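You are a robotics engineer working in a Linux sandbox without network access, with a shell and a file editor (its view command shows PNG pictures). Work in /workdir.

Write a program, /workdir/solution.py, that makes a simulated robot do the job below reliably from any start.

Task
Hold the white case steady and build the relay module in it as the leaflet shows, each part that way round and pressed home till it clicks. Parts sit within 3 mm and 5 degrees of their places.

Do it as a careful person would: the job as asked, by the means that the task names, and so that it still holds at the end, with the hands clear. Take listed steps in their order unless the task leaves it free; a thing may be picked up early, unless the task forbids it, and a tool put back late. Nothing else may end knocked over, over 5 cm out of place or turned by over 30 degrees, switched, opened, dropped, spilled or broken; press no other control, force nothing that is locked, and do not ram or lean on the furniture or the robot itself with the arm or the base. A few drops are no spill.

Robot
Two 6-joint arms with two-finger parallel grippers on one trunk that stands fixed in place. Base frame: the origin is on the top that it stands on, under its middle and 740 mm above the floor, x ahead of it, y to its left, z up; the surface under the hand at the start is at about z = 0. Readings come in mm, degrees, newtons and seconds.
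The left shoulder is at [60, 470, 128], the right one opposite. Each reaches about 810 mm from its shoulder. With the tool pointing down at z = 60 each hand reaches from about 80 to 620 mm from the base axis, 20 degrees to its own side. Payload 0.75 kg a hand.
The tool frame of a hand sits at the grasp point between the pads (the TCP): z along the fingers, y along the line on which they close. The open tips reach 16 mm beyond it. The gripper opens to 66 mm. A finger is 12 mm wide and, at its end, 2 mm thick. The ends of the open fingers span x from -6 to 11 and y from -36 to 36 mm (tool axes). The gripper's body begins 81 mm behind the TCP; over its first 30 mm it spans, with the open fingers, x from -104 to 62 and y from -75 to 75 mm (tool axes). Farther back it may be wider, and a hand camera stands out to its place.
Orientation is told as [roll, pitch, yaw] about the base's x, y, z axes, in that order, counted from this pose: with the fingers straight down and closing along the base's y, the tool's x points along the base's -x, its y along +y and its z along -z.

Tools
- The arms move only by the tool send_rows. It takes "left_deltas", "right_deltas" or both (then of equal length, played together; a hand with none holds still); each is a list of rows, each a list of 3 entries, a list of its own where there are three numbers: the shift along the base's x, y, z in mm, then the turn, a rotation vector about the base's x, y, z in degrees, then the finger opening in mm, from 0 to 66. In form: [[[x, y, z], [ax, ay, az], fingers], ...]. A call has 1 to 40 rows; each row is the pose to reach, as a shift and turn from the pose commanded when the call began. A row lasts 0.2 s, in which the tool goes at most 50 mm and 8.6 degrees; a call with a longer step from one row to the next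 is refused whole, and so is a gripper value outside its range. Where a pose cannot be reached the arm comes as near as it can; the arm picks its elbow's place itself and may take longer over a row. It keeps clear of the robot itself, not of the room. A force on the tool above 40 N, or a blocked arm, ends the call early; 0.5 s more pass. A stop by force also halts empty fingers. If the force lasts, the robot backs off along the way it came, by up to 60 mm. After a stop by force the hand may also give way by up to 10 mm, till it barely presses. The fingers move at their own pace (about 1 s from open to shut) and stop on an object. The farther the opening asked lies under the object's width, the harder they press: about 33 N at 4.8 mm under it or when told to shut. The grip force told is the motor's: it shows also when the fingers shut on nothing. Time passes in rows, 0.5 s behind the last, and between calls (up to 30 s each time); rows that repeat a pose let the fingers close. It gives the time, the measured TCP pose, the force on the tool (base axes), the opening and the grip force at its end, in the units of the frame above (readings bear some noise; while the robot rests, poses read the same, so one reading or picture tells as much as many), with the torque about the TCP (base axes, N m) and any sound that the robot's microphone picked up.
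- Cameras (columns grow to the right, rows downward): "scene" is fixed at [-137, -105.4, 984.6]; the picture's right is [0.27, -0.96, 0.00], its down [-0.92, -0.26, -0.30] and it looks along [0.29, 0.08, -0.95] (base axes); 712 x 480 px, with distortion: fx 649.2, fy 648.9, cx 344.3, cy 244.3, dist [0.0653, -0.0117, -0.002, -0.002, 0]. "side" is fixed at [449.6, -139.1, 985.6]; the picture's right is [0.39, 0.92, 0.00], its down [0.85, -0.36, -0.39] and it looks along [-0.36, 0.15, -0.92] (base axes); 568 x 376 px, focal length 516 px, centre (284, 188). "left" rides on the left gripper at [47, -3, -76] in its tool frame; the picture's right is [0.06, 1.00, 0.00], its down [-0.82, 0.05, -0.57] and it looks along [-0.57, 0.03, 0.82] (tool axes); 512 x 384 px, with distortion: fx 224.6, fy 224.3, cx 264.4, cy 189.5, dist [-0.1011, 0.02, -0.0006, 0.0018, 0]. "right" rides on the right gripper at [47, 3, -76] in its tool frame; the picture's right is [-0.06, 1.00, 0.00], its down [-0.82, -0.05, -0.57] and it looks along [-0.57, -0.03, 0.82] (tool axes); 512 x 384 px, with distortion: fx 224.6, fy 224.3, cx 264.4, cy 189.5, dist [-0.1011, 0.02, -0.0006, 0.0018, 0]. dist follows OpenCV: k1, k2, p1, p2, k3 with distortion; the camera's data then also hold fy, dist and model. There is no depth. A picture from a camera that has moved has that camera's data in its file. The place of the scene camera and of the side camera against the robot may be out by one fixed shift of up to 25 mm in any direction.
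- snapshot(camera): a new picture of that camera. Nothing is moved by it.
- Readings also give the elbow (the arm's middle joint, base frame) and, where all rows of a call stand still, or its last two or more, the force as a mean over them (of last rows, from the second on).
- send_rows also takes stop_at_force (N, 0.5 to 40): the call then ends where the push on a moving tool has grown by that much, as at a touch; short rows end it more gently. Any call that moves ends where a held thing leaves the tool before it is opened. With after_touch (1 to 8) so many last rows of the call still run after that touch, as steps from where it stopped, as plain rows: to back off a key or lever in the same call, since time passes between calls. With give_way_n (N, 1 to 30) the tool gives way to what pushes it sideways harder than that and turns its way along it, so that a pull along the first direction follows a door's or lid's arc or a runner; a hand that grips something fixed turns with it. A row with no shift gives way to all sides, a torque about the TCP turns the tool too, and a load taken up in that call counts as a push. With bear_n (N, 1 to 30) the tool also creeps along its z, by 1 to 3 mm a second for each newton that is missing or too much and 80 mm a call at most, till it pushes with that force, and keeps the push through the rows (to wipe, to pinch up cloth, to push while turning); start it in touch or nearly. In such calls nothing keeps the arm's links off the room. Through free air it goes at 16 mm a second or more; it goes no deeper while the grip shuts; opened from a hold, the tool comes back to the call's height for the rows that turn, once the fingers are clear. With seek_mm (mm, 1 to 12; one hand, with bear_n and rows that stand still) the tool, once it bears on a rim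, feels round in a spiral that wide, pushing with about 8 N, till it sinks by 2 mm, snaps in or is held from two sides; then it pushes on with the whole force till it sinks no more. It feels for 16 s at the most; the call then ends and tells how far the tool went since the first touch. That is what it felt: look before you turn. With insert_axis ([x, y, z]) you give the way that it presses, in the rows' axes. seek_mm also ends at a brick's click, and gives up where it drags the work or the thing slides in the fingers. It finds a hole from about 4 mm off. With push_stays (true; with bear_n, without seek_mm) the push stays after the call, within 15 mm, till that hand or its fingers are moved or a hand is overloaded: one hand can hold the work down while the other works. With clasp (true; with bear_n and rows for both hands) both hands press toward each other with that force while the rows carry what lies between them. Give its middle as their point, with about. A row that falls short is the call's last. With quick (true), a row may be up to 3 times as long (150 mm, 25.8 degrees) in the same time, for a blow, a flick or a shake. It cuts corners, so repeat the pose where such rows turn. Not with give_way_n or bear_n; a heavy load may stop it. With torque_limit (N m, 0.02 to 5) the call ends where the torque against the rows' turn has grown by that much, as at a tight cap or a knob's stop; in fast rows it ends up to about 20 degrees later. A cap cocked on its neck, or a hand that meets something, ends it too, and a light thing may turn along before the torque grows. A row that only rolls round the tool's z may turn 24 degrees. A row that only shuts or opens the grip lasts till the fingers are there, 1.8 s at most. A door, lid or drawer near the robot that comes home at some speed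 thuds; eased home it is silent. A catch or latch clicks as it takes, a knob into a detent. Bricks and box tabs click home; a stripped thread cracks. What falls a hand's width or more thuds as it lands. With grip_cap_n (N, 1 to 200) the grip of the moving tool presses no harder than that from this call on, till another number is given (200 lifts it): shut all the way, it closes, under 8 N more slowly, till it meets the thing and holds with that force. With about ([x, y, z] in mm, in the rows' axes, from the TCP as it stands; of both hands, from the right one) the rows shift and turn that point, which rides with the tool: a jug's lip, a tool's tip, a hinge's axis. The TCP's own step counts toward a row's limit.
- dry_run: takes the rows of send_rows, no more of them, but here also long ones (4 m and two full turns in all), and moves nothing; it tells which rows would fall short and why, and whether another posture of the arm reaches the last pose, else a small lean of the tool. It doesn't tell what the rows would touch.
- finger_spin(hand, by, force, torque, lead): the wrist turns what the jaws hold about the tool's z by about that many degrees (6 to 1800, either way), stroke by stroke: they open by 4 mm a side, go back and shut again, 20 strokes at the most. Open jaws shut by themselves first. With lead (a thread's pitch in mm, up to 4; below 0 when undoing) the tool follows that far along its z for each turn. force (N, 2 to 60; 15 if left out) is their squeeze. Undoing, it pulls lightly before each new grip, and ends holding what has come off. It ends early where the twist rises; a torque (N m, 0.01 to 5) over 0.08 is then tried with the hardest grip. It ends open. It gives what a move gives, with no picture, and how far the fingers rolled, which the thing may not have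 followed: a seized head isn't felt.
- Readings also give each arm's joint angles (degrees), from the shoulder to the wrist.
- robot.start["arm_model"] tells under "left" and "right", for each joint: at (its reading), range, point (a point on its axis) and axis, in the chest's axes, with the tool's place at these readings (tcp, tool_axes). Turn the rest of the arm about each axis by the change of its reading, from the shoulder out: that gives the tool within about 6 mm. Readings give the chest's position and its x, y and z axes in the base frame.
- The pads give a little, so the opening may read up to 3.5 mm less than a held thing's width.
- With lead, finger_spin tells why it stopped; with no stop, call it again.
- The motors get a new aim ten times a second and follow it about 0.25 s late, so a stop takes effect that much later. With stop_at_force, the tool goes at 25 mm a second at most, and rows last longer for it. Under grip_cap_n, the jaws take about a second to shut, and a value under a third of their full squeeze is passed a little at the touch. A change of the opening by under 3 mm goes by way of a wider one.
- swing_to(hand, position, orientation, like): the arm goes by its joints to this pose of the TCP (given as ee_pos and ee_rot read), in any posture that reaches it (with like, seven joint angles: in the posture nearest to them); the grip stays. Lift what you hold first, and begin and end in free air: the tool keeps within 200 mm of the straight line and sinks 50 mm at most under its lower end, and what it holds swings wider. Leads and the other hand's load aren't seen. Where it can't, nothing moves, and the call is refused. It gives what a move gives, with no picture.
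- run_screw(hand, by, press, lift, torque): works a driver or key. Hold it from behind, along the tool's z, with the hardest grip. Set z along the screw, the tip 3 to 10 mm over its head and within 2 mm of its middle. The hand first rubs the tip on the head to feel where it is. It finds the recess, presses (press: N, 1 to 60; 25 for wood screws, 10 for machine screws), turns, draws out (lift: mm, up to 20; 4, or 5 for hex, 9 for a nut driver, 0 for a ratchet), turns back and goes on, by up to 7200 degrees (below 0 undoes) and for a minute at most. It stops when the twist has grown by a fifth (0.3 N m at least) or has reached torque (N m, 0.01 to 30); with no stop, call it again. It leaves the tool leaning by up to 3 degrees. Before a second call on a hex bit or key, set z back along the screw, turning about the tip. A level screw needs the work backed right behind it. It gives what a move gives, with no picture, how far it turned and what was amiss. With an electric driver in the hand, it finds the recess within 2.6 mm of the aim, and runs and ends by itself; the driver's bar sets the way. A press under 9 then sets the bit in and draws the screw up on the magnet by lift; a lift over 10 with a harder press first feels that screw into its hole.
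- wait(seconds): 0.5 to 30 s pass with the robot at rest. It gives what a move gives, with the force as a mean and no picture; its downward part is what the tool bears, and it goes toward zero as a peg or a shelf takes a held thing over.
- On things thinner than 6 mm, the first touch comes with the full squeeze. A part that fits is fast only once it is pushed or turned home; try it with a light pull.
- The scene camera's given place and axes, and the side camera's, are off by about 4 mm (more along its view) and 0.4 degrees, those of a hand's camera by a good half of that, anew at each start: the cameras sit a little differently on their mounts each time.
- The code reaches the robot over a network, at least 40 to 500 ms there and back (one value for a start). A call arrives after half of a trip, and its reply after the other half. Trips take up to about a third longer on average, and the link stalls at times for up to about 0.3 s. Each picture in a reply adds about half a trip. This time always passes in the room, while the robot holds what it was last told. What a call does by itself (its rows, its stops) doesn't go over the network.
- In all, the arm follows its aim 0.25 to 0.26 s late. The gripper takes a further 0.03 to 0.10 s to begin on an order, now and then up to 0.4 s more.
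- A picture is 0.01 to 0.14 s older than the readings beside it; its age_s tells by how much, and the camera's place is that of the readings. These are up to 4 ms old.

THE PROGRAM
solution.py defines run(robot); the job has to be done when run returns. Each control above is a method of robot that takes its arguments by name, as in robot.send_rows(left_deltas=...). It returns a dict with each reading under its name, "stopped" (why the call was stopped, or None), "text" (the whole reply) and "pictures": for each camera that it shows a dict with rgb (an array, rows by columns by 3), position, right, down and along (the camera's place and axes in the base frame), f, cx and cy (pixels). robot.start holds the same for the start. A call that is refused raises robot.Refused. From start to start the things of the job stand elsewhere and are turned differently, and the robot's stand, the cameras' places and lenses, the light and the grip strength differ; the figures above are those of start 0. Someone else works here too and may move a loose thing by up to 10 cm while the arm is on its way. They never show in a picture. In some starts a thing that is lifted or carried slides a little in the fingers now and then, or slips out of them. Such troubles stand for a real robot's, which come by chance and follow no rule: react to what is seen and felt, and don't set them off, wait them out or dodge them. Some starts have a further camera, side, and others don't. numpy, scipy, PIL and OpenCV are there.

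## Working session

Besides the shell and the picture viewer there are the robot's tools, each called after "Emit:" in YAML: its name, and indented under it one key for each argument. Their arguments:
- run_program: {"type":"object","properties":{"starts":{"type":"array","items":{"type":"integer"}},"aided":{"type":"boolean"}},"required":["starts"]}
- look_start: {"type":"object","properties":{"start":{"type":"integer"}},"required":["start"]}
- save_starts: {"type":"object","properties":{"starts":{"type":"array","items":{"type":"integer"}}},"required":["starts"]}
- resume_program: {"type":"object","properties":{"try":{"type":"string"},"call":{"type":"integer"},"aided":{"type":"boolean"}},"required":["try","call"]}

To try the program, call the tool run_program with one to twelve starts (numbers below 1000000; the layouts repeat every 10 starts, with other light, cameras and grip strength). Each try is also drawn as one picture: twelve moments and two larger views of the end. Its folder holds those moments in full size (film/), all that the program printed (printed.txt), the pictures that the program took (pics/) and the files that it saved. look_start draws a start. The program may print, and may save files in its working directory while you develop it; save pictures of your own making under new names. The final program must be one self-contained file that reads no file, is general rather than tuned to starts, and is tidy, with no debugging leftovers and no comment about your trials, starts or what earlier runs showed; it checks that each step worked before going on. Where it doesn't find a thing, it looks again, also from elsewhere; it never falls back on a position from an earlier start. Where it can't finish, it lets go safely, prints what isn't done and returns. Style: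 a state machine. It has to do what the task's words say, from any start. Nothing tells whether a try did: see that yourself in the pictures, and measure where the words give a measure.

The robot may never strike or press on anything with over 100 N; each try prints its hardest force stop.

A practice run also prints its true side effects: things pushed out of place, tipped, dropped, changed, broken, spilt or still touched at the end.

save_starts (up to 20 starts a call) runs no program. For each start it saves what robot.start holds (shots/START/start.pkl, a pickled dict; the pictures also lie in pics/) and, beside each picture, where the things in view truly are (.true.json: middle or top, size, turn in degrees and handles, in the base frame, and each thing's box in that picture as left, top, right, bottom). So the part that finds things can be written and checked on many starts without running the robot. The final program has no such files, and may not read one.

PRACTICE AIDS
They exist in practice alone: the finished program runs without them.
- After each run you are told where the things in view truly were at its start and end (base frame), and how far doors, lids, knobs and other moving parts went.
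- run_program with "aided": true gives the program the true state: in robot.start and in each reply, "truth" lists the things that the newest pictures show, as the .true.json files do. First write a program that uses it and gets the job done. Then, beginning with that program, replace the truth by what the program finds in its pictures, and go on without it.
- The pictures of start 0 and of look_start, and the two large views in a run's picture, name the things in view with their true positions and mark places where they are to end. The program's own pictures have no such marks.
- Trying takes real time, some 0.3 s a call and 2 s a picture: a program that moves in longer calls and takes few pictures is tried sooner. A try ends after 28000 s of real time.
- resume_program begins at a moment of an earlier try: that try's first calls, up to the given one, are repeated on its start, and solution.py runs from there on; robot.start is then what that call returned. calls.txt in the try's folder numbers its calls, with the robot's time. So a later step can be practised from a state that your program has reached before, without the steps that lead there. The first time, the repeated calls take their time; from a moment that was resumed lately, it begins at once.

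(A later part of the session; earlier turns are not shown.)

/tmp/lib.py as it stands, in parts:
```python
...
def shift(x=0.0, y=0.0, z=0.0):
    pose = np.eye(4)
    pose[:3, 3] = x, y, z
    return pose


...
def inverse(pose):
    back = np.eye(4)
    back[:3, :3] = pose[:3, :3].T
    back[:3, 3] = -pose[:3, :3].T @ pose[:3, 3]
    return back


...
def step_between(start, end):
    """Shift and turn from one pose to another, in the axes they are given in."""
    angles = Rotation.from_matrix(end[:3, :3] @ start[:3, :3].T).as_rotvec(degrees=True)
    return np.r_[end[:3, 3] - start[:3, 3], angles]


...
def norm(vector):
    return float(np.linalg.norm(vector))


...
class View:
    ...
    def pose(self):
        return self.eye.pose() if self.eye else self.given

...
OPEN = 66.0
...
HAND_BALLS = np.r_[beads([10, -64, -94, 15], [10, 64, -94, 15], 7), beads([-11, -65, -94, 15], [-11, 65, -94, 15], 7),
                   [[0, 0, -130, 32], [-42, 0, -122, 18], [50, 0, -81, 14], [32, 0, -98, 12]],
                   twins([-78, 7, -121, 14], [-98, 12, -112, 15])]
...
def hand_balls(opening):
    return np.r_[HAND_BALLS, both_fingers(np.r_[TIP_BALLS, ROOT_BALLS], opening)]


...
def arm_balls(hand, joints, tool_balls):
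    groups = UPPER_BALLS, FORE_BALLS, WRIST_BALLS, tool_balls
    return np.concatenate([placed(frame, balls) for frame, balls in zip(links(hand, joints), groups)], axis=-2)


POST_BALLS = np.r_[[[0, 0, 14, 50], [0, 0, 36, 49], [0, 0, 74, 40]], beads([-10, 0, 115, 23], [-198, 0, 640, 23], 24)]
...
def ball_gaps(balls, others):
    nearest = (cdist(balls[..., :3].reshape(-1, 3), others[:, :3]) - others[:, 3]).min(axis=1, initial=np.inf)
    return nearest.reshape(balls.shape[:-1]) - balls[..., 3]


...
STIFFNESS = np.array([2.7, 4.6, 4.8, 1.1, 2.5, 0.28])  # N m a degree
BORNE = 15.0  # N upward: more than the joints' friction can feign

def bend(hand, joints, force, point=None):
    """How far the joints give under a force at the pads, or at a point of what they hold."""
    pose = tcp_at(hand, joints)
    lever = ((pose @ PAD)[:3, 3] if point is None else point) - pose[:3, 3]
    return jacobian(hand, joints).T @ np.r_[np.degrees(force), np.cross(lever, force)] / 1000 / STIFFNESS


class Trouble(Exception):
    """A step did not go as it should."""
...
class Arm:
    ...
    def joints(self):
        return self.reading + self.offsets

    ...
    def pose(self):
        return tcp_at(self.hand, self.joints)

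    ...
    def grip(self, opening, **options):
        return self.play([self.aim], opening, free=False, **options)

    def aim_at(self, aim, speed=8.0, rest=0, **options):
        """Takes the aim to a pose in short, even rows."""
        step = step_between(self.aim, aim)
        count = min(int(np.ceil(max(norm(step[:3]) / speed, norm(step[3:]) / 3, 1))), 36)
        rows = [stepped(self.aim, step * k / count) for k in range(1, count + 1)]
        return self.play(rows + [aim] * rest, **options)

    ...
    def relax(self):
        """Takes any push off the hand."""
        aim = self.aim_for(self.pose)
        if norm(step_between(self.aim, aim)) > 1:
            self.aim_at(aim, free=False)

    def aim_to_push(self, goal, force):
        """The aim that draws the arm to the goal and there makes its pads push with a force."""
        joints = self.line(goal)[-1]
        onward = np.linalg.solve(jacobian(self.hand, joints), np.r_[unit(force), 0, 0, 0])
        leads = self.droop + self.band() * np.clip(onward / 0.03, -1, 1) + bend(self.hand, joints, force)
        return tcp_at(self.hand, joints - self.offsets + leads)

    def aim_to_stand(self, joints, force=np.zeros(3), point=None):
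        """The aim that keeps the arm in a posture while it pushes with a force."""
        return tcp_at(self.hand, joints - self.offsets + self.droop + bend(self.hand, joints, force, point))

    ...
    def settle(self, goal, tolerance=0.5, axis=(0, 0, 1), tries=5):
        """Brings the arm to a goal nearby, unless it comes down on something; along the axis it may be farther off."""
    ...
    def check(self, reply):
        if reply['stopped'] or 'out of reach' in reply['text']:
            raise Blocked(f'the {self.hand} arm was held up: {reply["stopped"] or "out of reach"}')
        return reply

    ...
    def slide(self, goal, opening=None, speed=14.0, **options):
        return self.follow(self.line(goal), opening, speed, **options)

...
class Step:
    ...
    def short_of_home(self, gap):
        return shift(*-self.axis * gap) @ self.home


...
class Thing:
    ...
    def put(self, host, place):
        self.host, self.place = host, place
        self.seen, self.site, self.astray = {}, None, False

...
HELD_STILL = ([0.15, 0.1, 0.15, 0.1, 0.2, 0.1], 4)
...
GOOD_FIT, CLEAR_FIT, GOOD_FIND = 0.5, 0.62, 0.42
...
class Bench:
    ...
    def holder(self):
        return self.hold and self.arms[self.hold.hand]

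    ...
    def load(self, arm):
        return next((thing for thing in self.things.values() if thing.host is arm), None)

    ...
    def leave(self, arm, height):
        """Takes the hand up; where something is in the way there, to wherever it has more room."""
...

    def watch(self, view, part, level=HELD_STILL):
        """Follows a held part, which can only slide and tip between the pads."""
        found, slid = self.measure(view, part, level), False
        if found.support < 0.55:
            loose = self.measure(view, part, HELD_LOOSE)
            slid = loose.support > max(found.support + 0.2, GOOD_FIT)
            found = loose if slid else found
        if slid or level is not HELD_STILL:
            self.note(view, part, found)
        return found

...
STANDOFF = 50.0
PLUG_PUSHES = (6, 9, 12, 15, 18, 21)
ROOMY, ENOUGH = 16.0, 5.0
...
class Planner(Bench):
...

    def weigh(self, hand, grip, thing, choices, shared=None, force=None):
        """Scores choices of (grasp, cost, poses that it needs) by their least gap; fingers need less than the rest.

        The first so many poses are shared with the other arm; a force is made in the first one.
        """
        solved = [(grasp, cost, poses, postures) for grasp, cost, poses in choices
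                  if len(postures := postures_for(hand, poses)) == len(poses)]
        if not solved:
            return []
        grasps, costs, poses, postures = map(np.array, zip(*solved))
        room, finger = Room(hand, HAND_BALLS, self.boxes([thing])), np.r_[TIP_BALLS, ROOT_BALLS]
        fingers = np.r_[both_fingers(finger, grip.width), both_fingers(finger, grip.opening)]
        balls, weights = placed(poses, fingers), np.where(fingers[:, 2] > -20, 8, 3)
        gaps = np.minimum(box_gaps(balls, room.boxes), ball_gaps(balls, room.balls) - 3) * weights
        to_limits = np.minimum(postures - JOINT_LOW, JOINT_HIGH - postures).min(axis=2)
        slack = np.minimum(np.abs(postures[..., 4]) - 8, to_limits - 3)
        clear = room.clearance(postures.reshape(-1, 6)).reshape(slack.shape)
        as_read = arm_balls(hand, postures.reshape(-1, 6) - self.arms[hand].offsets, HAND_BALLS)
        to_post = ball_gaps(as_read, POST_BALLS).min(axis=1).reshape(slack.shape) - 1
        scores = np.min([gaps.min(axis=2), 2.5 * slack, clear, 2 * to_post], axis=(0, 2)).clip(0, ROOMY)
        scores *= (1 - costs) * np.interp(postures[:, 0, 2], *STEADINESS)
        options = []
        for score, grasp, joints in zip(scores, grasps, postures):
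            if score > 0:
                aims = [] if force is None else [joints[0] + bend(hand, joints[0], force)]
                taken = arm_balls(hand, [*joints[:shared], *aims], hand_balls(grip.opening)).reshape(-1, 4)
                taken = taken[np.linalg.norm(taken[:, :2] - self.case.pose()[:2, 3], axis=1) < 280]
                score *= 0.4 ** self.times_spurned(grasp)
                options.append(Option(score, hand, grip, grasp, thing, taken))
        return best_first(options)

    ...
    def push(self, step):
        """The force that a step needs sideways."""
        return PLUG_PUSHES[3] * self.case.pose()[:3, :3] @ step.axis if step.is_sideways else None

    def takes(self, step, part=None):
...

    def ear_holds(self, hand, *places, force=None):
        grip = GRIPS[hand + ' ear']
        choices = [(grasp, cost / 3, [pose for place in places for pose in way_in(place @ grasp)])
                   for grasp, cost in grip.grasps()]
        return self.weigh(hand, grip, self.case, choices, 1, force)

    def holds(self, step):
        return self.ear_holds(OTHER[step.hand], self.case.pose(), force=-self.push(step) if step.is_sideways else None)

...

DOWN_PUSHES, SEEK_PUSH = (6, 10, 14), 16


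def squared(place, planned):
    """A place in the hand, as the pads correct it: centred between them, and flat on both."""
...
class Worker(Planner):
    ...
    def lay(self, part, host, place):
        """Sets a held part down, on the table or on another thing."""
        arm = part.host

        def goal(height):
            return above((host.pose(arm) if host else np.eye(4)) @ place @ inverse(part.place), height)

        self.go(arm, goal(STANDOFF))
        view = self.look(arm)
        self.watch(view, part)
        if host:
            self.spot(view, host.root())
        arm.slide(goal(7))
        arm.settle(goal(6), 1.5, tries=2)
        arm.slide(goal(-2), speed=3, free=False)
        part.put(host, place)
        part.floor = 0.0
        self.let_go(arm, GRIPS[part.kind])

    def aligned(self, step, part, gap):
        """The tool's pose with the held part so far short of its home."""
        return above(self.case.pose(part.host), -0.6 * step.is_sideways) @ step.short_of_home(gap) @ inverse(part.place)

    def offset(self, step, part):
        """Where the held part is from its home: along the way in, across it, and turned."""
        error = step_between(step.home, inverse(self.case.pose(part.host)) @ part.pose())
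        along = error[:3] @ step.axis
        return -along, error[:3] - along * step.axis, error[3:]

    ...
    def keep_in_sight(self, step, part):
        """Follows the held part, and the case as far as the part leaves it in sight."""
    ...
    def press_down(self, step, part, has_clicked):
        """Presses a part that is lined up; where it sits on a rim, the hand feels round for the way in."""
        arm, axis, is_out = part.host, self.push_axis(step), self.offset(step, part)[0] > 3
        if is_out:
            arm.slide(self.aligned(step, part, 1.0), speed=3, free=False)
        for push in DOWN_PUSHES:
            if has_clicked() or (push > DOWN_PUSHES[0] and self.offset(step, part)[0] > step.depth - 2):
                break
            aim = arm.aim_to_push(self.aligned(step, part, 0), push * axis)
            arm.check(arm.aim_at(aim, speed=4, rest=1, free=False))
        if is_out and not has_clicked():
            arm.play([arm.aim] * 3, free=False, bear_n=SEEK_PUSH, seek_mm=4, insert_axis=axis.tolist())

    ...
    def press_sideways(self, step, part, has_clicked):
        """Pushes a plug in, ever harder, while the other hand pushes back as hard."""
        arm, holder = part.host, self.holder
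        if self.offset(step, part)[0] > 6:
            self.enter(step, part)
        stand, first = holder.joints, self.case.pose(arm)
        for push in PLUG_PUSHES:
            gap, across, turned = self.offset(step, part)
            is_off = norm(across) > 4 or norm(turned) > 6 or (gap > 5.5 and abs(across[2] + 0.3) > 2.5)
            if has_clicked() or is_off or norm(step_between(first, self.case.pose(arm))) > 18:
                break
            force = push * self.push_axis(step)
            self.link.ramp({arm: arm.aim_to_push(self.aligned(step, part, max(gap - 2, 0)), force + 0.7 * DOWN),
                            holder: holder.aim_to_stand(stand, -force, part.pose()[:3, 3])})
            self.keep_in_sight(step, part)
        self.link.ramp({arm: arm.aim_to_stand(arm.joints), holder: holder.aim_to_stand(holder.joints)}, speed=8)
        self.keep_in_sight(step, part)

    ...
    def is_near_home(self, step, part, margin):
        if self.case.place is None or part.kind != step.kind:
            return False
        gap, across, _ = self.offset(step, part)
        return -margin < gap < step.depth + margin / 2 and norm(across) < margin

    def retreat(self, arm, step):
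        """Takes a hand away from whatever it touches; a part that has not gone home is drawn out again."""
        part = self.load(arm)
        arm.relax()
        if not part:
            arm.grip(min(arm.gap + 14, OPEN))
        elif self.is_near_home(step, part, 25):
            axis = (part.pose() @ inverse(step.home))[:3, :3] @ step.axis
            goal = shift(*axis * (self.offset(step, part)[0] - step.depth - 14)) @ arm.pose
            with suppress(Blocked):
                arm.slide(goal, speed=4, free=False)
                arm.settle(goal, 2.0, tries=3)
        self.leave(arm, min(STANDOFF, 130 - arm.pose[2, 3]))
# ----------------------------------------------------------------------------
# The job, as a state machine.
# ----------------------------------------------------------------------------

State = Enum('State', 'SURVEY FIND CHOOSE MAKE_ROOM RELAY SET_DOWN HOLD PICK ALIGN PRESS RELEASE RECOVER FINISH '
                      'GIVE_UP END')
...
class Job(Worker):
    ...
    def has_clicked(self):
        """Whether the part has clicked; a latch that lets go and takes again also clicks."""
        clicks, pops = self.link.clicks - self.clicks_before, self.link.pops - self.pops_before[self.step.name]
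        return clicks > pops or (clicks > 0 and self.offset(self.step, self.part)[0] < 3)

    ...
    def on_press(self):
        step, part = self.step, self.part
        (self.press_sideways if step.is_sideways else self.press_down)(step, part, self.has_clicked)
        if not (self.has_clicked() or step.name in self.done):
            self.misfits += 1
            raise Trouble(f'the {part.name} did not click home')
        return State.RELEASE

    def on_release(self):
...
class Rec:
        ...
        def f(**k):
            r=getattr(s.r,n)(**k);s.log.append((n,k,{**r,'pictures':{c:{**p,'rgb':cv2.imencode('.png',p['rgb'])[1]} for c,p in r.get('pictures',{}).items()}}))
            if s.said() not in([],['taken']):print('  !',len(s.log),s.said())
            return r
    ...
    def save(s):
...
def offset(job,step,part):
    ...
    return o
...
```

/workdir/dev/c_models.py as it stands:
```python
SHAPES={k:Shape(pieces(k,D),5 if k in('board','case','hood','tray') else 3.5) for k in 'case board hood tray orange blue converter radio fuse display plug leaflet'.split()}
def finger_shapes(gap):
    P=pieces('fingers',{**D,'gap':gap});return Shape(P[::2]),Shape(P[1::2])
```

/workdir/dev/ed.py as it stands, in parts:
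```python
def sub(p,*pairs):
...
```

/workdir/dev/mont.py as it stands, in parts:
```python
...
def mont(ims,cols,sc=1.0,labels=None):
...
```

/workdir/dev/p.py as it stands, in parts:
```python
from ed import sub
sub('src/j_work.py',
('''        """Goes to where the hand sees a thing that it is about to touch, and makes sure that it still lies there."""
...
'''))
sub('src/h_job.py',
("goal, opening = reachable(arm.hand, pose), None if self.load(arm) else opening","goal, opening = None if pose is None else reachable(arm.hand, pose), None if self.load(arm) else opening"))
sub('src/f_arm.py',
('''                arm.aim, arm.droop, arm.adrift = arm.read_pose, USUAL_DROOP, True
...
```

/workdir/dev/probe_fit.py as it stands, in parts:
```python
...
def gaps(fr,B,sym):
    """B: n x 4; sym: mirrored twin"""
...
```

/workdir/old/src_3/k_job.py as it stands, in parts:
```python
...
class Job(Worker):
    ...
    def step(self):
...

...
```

```bash
cd /workdir; python - <<'E'
import sys;sys.path.insert(0,'dev')
from ed import sub
sub('src/h_job.py',
("def watch(self, view, part, level=HELD_STILL):","def watch(self, view, part, level=HELD_STILL, enough=0.55):"),
("if found.support < 0.55:","if found.support < enough:"),
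("found.support + 0.2, GOOD_FIT","found.support + 0.18, GOOD_FIT"))
sub('src/j_work.py',
("""        self.watch(view, part)
        if norm(step_between(held""","""        self.watch(view, part, enough=0.72)
        if norm(step_between(held"""),
("DOWN_PUSHES, SEEK_PUSH = (6, 10, 14), 16\n\n\n","SEEK_PUSH = 16\n\n\n"),
("""        if is_out:
            arm.slide(self.aligned(step, part, 1.0), speed=3, free=False)
        for push in DOWN_PUSHES:
            if has_clicked() or (push > DOWN_PUSHES[0] and self.offset(step, part)[0] > step.depth - 2):
                break
            aim = arm.aim_to_push(self.aligned(step, part, 0), push * axis)
            arm.check(arm.aim_at(aim, speed=4, rest=1, free=False))
""","""        with suppress(Blocked):
            if is_out:
                arm.slide(self.aligned(step, part, 1.0), speed=3, free=False)
            for push in DOWN_PUSHES:
                if has_clicked() or (push > DOWN_PUSHES[0] and self.offset(step, part)[0] > step.depth - 2):
                    break
                aim = arm.aim_to_push(self.aligned(step, part, 0), push * axis)
                arm.check(arm.aim_at(aim, speed=4, rest=1, free=False))
"""),
("holder: holder.aim_to_stand(stand, -force, part.pose()[:3, 3])})","holder: holder.aim_to_stand(stand, -force, part.pose()[:3, 3])}, rest=2)"),
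("""    def retreat(self, arm, step):
        \"\"\"Takes a hand away from whatever it touches; a part that has not gone home is drawn out again.\"\"\"
        part = self.load(arm)
        arm.relax()
        if not part:
            arm.grip(min(arm.gap + 14, OPEN))
        elif self.is_near_home(step, part, 25):
            axis = (part.pose() @ inverse(step.home))[:3, :3] @ step.axis
            goal = shift(*axis * (self.offset(step, part)[0] - step.depth - 14)) @ arm.pose
            with suppress(Blocked):
                arm.slide(goal, speed=4, free=False)
                arm.settle(goal, 2.0, tries=3)
        self.leave(arm, min(STANDOFF, 130 - arm.pose[2, 3]))""",
"""    def draw_out(self, step, part):
        \"\"\"Draws a part back along its way in; one that sticks fast is left where it is.\"\"\"
        arm, axis = part.host, (part.pose() @ inverse(step.home))[:3, :3] @ step.axis
        goal = shift(*axis * (self.offset(step, part)[0] - step.depth - 14)) @ arm.pose
        with suppress(Blocked):
            arm.slide(goal, speed=4, free=False)
            arm.settle(goal, 2.0, tries=3)
        with suppress(Missing):
            self.keep_in_sight(step, part)
        gap = self.offset(step, part)[0]
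        if gap < min(step.depth - 2, 5) and self.is_near_home(step, part, 4):
            part.put(self.case, step.short_of_home(max(gap, 0)))

    def retreat(self, arm, step):
        \"\"\"Takes a hand away from whatever it touches.\"\"\"
        arm.relax()
        if self.load(arm) and self.is_near_home(step, self.load(arm), 25):
            self.draw_out(step, self.load(arm))
        if not self.load(arm):
            arm.relax()
            arm.grip(min(arm.gap + 14, OPEN))
        self.leave(arm, min(STANDOFF, 130 - arm.pose[2, 3]))"""))
sub('src/k_job.py',
("""        if not (self.has_clicked() or step.name in self.done):
            self.misfits += 1
            raise Trouble(f'the {part.name} did not click home')
        return State.RELEASE
""","""        if self.has_clicked() or step.name in self.done:
            return State.RELEASE
        if step.is_sideways and self.offset(step, part)[0] < 1.6 and self.is_near_home(step, part, 2.5):
            self.link.clicks += 1  # a click that falls between two calls is not heard
            return State.RELEASE
        self.misfits += 1
        raise Trouble(f'the {part.name} did not click home')
"""))
sub('src/i_plan.py',
("PLUG_PUSHES = (6, 9, 12, 15, 18, 21)","DOWN_PUSHES, PLUG_PUSHES = (6, 10, 14), (6, 9, 12, 15, 18, 21)"),
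("def weigh(self, hand, grip, thing, choices, shared=None, force=None):","def weigh(self, hand, grip, thing, choices, shared=None, force=NO_FORCE):"),
("""        as_read = arm_balls(hand, postures.reshape(-1, 6) - self.arms[hand].offsets, HAND_BALLS)
        to_post = ball_gaps(as_read, POST_BALLS).min(axis=1).reshape(slack.shape) - 1
        scores = np.min([gaps.min(axis=2), 2.5 * slack, clear, 2 * to_post], axis=(0, 2)).clip(0, ROOMY)
""","""        aims = np.array([[joints + bend(hand, joints, force)] for joints in postures[:, 0]])
        as_read = np.concatenate([postures, aims], axis=1).reshape(-1, 6) - self.arms[hand].offsets
        to_post = ball_gaps(arm_balls(hand, as_read, HAND_BALLS), POST_BALLS).reshape(len(poses), -1).min(axis=1) - 1
        scores = np.minimum(np.min([gaps.min(axis=2), 2.5 * slack, clear], axis=(0, 2)), 2 * to_post).clip(0, ROOMY)
"""),
("""        for score, grasp, joints in zip(scores, grasps, postures):
            if score > 0:
                aims = [] if force is None else [joints[0] + bend(hand, joints[0], force)]
                taken = arm_balls(hand, [*joints[:shared], *aims], hand_balls(grip.opening)).reshape(-1, 4)
""","""        for score, grasp, joints, aim in zip(scores, grasps, postures, aims):
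            if score > 0:
                taken = arm_balls(hand, np.r_[joints[:shared], aim], hand_balls(grip.opening)).reshape(-1, 4)
"""),
("""        \"\"\"The force that a step needs sideways.\"\"\"
        return PLUG_PUSHES[3] * self.case.pose()[:3, :3] @ step.axis if step.is_sideways else None
""","""        \"\"\"The force that a step usually needs.\"\"\"
        return (PLUG_PUSHES[3] if step.is_sideways else DOWN_PUSHES[1]) * self.case.pose()[:3, :3] @ step.axis
"""),
("def ear_holds(self, hand, *places, force=None):","def ear_holds(self, hand, *places, force=NO_FORCE):"),
("force=-self.push(step) if step.is_sideways else None)","force=-self.push(step) * step.is_sideways)"))
sub('src/f_arm.py',("force=np.zeros(3), point=None","force=NO_FORCE, point=None"),("BORNE = 15.0","NO_FORCE = np.zeros(3)\nBORNE = 15.0"))
E
cd dev; cp /tmp/lib.py /tmp/lib_old.py; cat plan_lib.py | head -20; (timeout 550 python plan_test.py "range(10)" > /tmp/pt_old.txt &) ; sleep 3; OUT=/tmp/lib.py sh mkexp.sh; timeout 550 python plan_test.py "range(10)" > /tmp/pt_new.txt; paste -d'\n' /tmp/pt_old.txt /tmp/pt_new.txt | sed 's/\[y[^]]*\]//g' | tr -s ' '
```

```text
import pickle,glob,json,time,sys
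exec(open('/tmp/lib.py').read())
def all_truth(st):
    T={}
    for f in glob.glob(f'/workdir/shots/{st}/pics/*.true.json')+glob.glob(f'/workdir/shots/{st+10}/pics/*.true.json'):
        for t in json.load(open(f))['things']:
            if not any(u['name']==t['name'] and norm(np.subtract(u['centre'],t['centre']))<8 for u in T.values()):T[len(T)]=t
    return list(T.values())
class R:pass
def desc(G):
    return f"y{yaw_of(G@FINGERS_DOWN):.0f}p{np.degrees(np.arcsin(G[:3,2]@(turn(z=yaw_of(G@FINGERS_DOWN))[:3,0])))*-1:.0f}" if G is not None else '-'
def mk(st):
    r=R();r.start=pickle.load(open(f'/workdir/shots/{st}/start.pkl','rb'));job=Job(r);from_truth(job,all_truth(st));return job
def plan_all(job,first=10,last=14):
    out=[];sc=[]
    for k,step in enumerate(STEPS[:last]):
        if k<first:job.things[step.name].put(job.case,step.home);continue
        parts=[job.things[step.name]] if step.name in job.things else [t for t in job.plugs if t.host is None]
        takes=sorted([o for p in parts for o in job.takes(step,p)],key=lambda o:-o.score);holds=job.holds(step)
        P=job.paired(takes,holds);sc.append(P.score)
0 boa 7H H hoo 14H H ROOMcase [ 9. -16. -10.] right 16 fro 8H Rh16 fro 9H Rh16 bac 7H ROOMcase [ 0. -33. -10.] right 16 ROOMplug [-38. 53. 0.] right 15 bac 8H 14s
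0 boa 7H H hoo 14H H ROOMcase [ 9. -16. -10.] right 16 fro 8H Rh16 fro 9H Rh16 bac 7H ROOMcase [ 0. -33. -10.] right 16 ROOMplug [-38. 53. 0.] right 15 bac 8H 33s
1 boa 5H H hoo 11H H ROOMcase [ 68. 0. -10.] left 16 Rh16 fro 6H Rh16 fro 7H Rh16 bac 9H bac 11H 11s
1 boa 5H H hoo 11H H ROOMcase [ 68. 0. -10.] left 16 Rh16 fro 6H Rh16 fro 7H Rh16 bac 9H bac 11H 24s
2 boa 7H H hoo 15H H fro 13H ROOMcase [ 16. -29. -19.] right 16 Rh16 fro 11H Rh16 bac 13H bac 8H 12s
2 boa 7H H hoo 15H H fro 13H ROOMcase [ 16. -29. -19.] right 16 Rh16 fro 11H Rh16 bac 13H bac 8H 11s
3 ROOMcase [ 0. 0. -19.] left 16 boa 8H H hoo 15H H ROOMcase [ 0. -33. 19.] right 16 fro 11H Rh15 fro 8H Rh16 bac 8H ROOMplug [34. 56. 0.] right 8 bac 9H 13s
3 ROOMcase [ 0. 0. -19.] left 16 boa 8H H hoo 15H H ROOMcase [ 0. -33. 19.] right 16 fro 11H Rh15 fro 8H Rh16 bac 8H ROOMplug [34. 56. 0.] right 8 bac 9H 29s
4 boa 9H H hoo 15H H ROOMcase [ 16. -29. -10.] right 16 fro 6H Rh16 fro 6H Rh16 bac 15H ROOMplug [-10. -64. 0.] right 16 bac 6H 11s
4 boa 9H H hoo 15H H ROOMcase [ 16. -29. -10.] right 16 fro 6H Rh16 fro 6H Rh16 bac 15H ROOMplug [-10. -64. 0.] right 16 bac 6H 15s
5 boa 7H H hoo 15H H ROOMcase [33. 0. 0.] left 16 Rh16 fro 4H ROOMcase [ 0. 0. -10.] right 10 Rh16 fro 13H ROOMcase [-18. 0. 0.] right 16 Rh16 bac 8H bac 14H 23s
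5 boa 7H H hoo 15H H ROOMcase [33. 0. 0.] left 16 Rh16 fro 4H ROOMcase [ 0. 0. -10.] right 10 Rh16 fro 13H ROOMcase [-18. 0. 0.] right 16 Rh16 bac 8H bac 14H 31s
6 boa 7H ora 9H blu 9 hoo 15H H fro 13H Rh15 fro 9H Rh16 bac 15H ROOMcase [ 0. -33. -10.] right 16 bac 8H 5s
6 boa 7H ora 9H blu 9 hoo 15H H fro 13H Rh15 fro 9H Rh16 bac 15H ROOMcase [ 0. -33. -10.] right 16 bac 8H 6s
7 ROOMcase [ 0. 0. -10.] left 16 boa 8H H hoo 15H H ROOMcase [ 0. -50. -10.] right 16 fro 6H ROOMplug [ 18. -62. 0.] right 5 Rh16 fro 13H Rh16 bac 6H bac 15H 8s
7 ROOMcase [ 0. 0. -10.] left 16 boa 8H H hoo 15H H ROOMcase [ 0. -50. -10.] right 16 fro 6H ROOMplug [ 18. -62. 0.] right 5 Rh16 fro 13H Rh16 bac 6H bac 15H 10s
8 boa 7H ora 7H blu 7 blu 7 ora 8 con 8 fus 8 rad 8 hoo 13H H fro 8H ROOMcase [18. 0. 10.] right 16 Rh16 fro 9H Rh16 bac 11H bac 8H 3s
8 boa 7H ora 7H blu 7 blu 7 ora 8 con 8 fus 8 rad 8 hoo 13H H fro 8H ROOMcase [18. 0. 10.] right 16 Rh16 fro 9H Rh16 bac 11H bac 8H 5s
9 boa 8H H hoo 16H H ROOMcase [ 29. -16. 19.] right 13 Rh16 fro 10H Rh16 fro 11H Rh16 bac 9H bac 11H 10s
9 boa 8H H hoo 16H H ROOMcase [ 29. -16. 19.] right 13 Rh16 fro 10H Rh16 fro 11H Rh16 bac 9H bac 11H 9s
```

```bash
cd /workdir; ls runs | head -8; ls runs/003*/ runs/003*/pics runs/004*/pics | head -80; ls v | head -40
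```

```text
002_start8
003_start8
004_start9
005_start8
006_start8
006_start9
007_start8
007_start9
runs/003_start8/:
calls.txt
film
film.png
log.pkl
pics
printed.txt
solution.py

runs/003_start8/pics:
000_left.json
000_left.png
000_right.json
000_right.png
000_scene.json
000_scene.png
000_side.json
000_side.png
002_left.json
002_left.png
004_left.json
004_left.png
006_left.json
006_left.png
009_left.json
009_left.png
011_left.json
011_left.png
013_left.json
013_left.png
016_left.json
016_left.png
018_left.json
018_left.png
020_left.json
020_left.png
023_left.json
023_left.png
027_right.json
027_right.png
029_right.json
029_right.png
031_right.json
031_right.png

runs/004_start9/pics:
000_left.json
000_left.png
000_right.json
000_right.png
000_scene.json
000_scene.png
000_side.json
000_side.png
003_left.json
003_left.png
006_left.json
006_left.png
008_left.json
008_left.png
011_left.json
011_left.png
014_left.json
014_left.png
016_left.json
016_left.png
020_left.json
020_left.png
022_left.json
022_left.png
025_left.json
025_left.png
027_left.json
027_left.png
031_left.json
031_left.png
033_left.json
033_left.png
036_left.json
036_left.png
a.png
b.png
t.png
```

```bash
cd /workdir/dev; python - <<'E'
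import glob,cv2,numpy as np
from mont import mont
F=sorted(glob.glob('../runs/003*/pics/0*_left.png'))+sorted(glob.glob('../runs/003*/pics/0*_right.png'))+sorted(glob.glob('../runs/004*/pics/0*_left.png'))[:14]
cv2.imwrite('../v/a.png',mont([cv2.resize(cv2.imread(f),None,fx=.5,fy=.5) for f in F],7,1,[f[8:11]+f[-13:-4] for f in F]))
E
```

```text
(no output)
```

View /workdir/v/a.png

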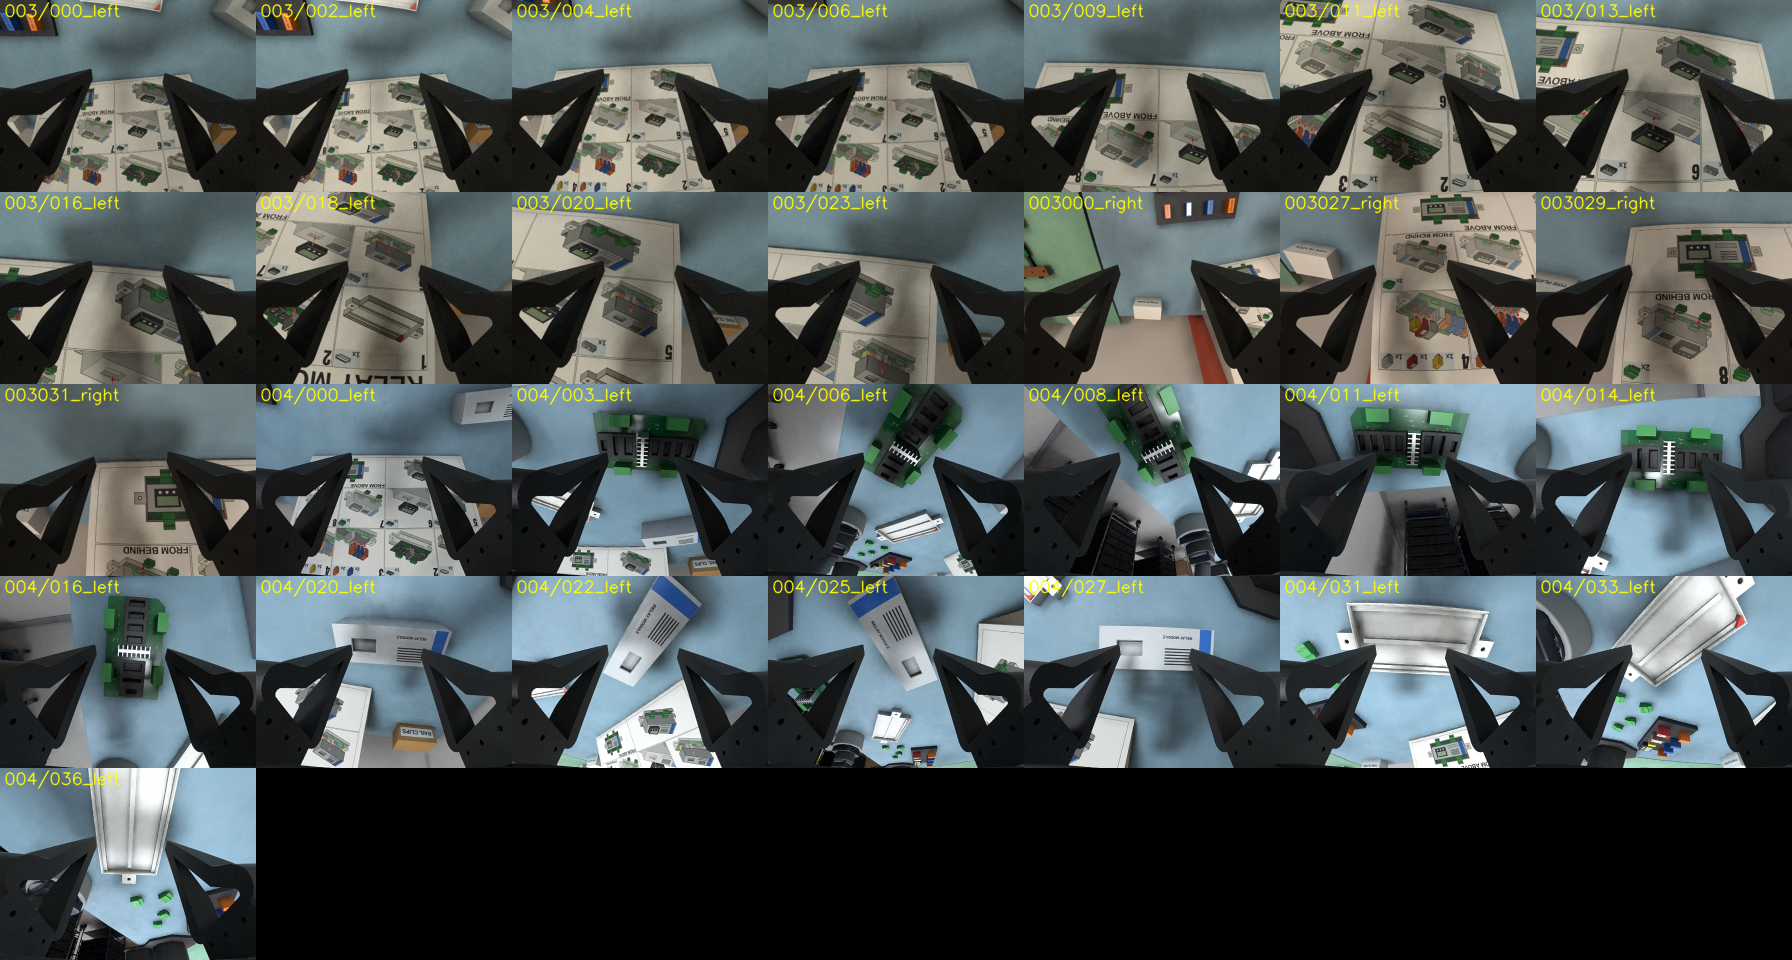

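```bash
cd /workdir; ls; ls runs | tail -20; wc -l src/*; cat dev/e27.py; cat dev/mkexp.sh
```

```text
__pycache__
dev
old
pics
runs
shots
solution.py
src
start0
v
043_start63
043_start64
043_start65
043_start66
043_start67
043_start68
043_start69
044_start60
044_start65
045_start65
046_start70
046_start71
046_start72
046_start73
046_start74
046_start75
046_start76
046_start77
046_start78
046_start79
    90 src/a_geom.py
   106 src/b_solid.py
    94 src/c_models.py
   202 src/d_view.py
   143 src/d_wsearch.py
   237 src/e_kin.py
   254 src/f_arm.py
   148 src/g_things.py
   106 src/g_world.py
   322 src/h_job.py
   284 src/i_plan.py
   232 src/j_work.py
   261 src/k_job.py
  2479 total
def main(r):
    job=Job(r)
    if int(r.start['left_ee_pos'][0])%2:job.link.fixed_cameras=['scene'];print('no side')
    job.run()
cd /workdir; (echo "import sys"; cat src/[a-z]_*.py dev/exp_head.py "$@") > ${OUT:-solution.py}
```

```bash
cd /workdir; python - <<'E'
from PIL import Image
im=Image.open('runs/003_start8/pics/027_right.png').rotate(180)
print(im.size)
im.resize((1536,1152),Image.LANCZOS).save('v/a.png')
E
cat src/c_models.py
```

```text
(512, 384)
# ----------------------------------------------------------------------------
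# The models. A thing's x is along the case, away from the red corner; its y
# points to the back; its z is up from its underside.
# ----------------------------------------------------------------------------

SIDES = (-1, 1)


def slab(half_x, half_y, z0, z1, colour):
    return box(-half_x, half_x, -half_y, half_y, z0, z1, colour)


def pocketed(x0, x1, half_y, z0, z1, floor, pockets, colour):
    """A block with pockets, each given by its middle's x, its half width and its half length."""
    pieces = []
    for x, width, length in pockets:
        pieces += [box(x0, x - width, -half_y, half_y, z0, z1, colour),
                   box(x - width, x + width, -length, length, 0.1, floor, colour)]
        pieces += [box(x - width, x + width, side * length, side * half_y, z0, z1, colour) for side in SIDES]
        x0 = x + width
    return pieces + [box(x0, x1, -half_y, half_y, z0, z1, colour)]


def case_pieces():
    pieces = [slab(77, 42.5, 0, 2.5, 'white'), slab(70.2, 2.8, 2.5, 7.4, 'white'),
              prism([(-77, 42.5), (-77, 31.6), (-66.1, 42.5)], 2.5, 14, 'key')]
    for side in SIDES:
        pieces += [box(-80, 80, side * 42.5, side * 46, 0, 14, 'white'),
                   box(side * 77, side * 80, -42.5, 42.5, 0, 14, 'white'),
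                   box(side * 80, side * 102, -12, 12, 0, 14, 'white'), dot(side * 91, 0, 2.9, 14, 'hole'),
                   box(-77.4, 77.4, side * 37.2, side * 42.5, 2.5, 7.4, 'white')]
    return pieces


def board_pieces():
    pieces = [prism([(-76.5, -42.5), (76.5, -42.5), (76.5, 42.5), (-64.5, 42.5), (-76.5, 30.5)], 0, 1.6, 'pcb')]
    pieces += pocketed(-72.2, -1.7, 16, 1.6, 10.2, 1.7, [(x, 4.5, 10.8) for x in (-63, -46, -29, -12)], 'socket')
    pieces += pocketed(16.4, 71, 18, 1.6, 10.2, 1.7, [(27, 5.5, 13), (46, 2.6, 14.1), (63, 3.4, 8.1)], 'socket')
    pieces += [box(3.85, 7.95, -20, 20, 1.6, 31.7, 'fins')]
    pieces += [box(-1.05, 12.85, y - 0.6, y + 0.6, 1.6, 31.7, 'fins') for y in np.linspace(-19.4, 19.4, 8)]
    for x, side in itertools.product((-36, 36), SIDES):
        back, mouth = side * 34, side * 42.5
        pieces += [box(x - 12.9, x + 12.9, side * 28.6, back, 1.6, 20.5, 'header')]
        pieces += [box(x - 12.9, x + 12.9, back, mouth, *heights, 'header') for heights in ((1.6, 11.4), (18, 20.5))]
        pieces += [box(x + way * 10.2, x + way * 12.9, back, mouth, 11.4, 18, 'header') for way in SIDES]
    return pieces


def hood_pieces():
    return (pocketed(-76.3, 76.3, 27.8, 0, 48, 40, [(36.1, 16.4, 9.7)], 'hood')
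            + [patch(-71.8, -55.9, -27.7, 27.7, 48, 'band')]
            + [patch(-46, -10, y - 0.95, y + 0.95, 48, 'ink') for y in range(0, 24, 4)])


def module_pieces(body, foot, colour):
    """A part that stands on a black foot."""
    return [slab(body[0], body[1], 7, body[2], colour), slab(*foot, 0, 7, 'black')]


def plug_pieces():
    poles = np.linspace(-7.7, 7.7, 4)
    return ([box(-11, 11, -12.9, 4.8, 0, 12.8, 'plug'), box(-9.6, 9.6, 4.8, 12.9, 3, 9.8, 'plug')]
            + [dot(x, -6.3, 1.9, 12.8, 'screw') for x in poles]
            + [box(x - 1.6, x + 1.6, -12.95, -12.9, 3.5, 8, 'hole') for x in poles])


def finger_shapes(gap):
    """Both fingers' blades, and their roots, in the tool's frame."""
    tip = [(8.4, 0, 15.8), (-1.8, 0, 16.2), (-1.8, 0.9, 16.2), (8.4, 0.9, 15.8)]
    heel = [(21, 4, -52), (-25.4, 6.3, -52), (-15, 31.6, -52), (21.6, 31.6, -52)]
    root = [(-25, -50), (18, -40), (27, -48), (29, -60), (20, -80), (-25, -80)]
    inner, outer = ([(x, y, z) for x, z in root] for y in (6, 45))
    return [Shape([loft(*(np.add(rings, [0, gap / 2, 0]) * [1, side, 1]), 'finger') for side in SIDES])
            for rings in ([tip, heel], [inner, outer])]


SHEET = np.array([(-210, -96, 0), (210, -96, 0), (210, 45, 265), (-210, 45, 265)])
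SHAPES = {
    'case': Shape(case_pieces()),
    'board': Shape(board_pieces()),
    'hood': Shape(hood_pieces()),
    'tray': Shape([box(-99.8, 100.6, -54.1, 58.1, 0, 11.6, 'tray')]),
    'leaflet': Shape([loft(SHEET, SHEET + [0, 2, 0], 'white')], 3.5),
    'orange': Shape(module_pieces((6.25, 14.4, 31.5), (4.1, 10.4), 'orange'), 3.5),
    'blue': Shape(module_pieces((6.25, 14.4, 31.5), (4.1, 10.4), 'blue'), 3.5),
    'fuse': Shape(module_pieces((6, 11, 27.5), (3.2, 7.6), 'yellow'), 3.5),
    'converter': Shape(module_pieces((7.9, 15.9, 28.5), (5.5, 13), 'silver')
                       + [patch(-6, 6, -14, 14, 28.5, 'label')], 3.5),
    'radio': Shape(module_pieces((5.9, 15.8, 31.5), (2.2, 13.5), 'red')
                   + [patch(-5.6, 5.6, -14.9, 4.8, 31.5, 'label'), dot(0, 10.3, 3, 32, 'gold')], 3.5),
    'display': Shape(module_pieces((25.4, 18.7, 19), (16, 9.5), 'black') + [patch(-21, 21, -3, 15, 19, 'screen')]
                     + [dot(x, -10.8, 3.5, 19.5, 'label') for x in (-14, 0, 14)], 3.5),
    'plug': Shape(plug_pieces(), 3.5),
}
```

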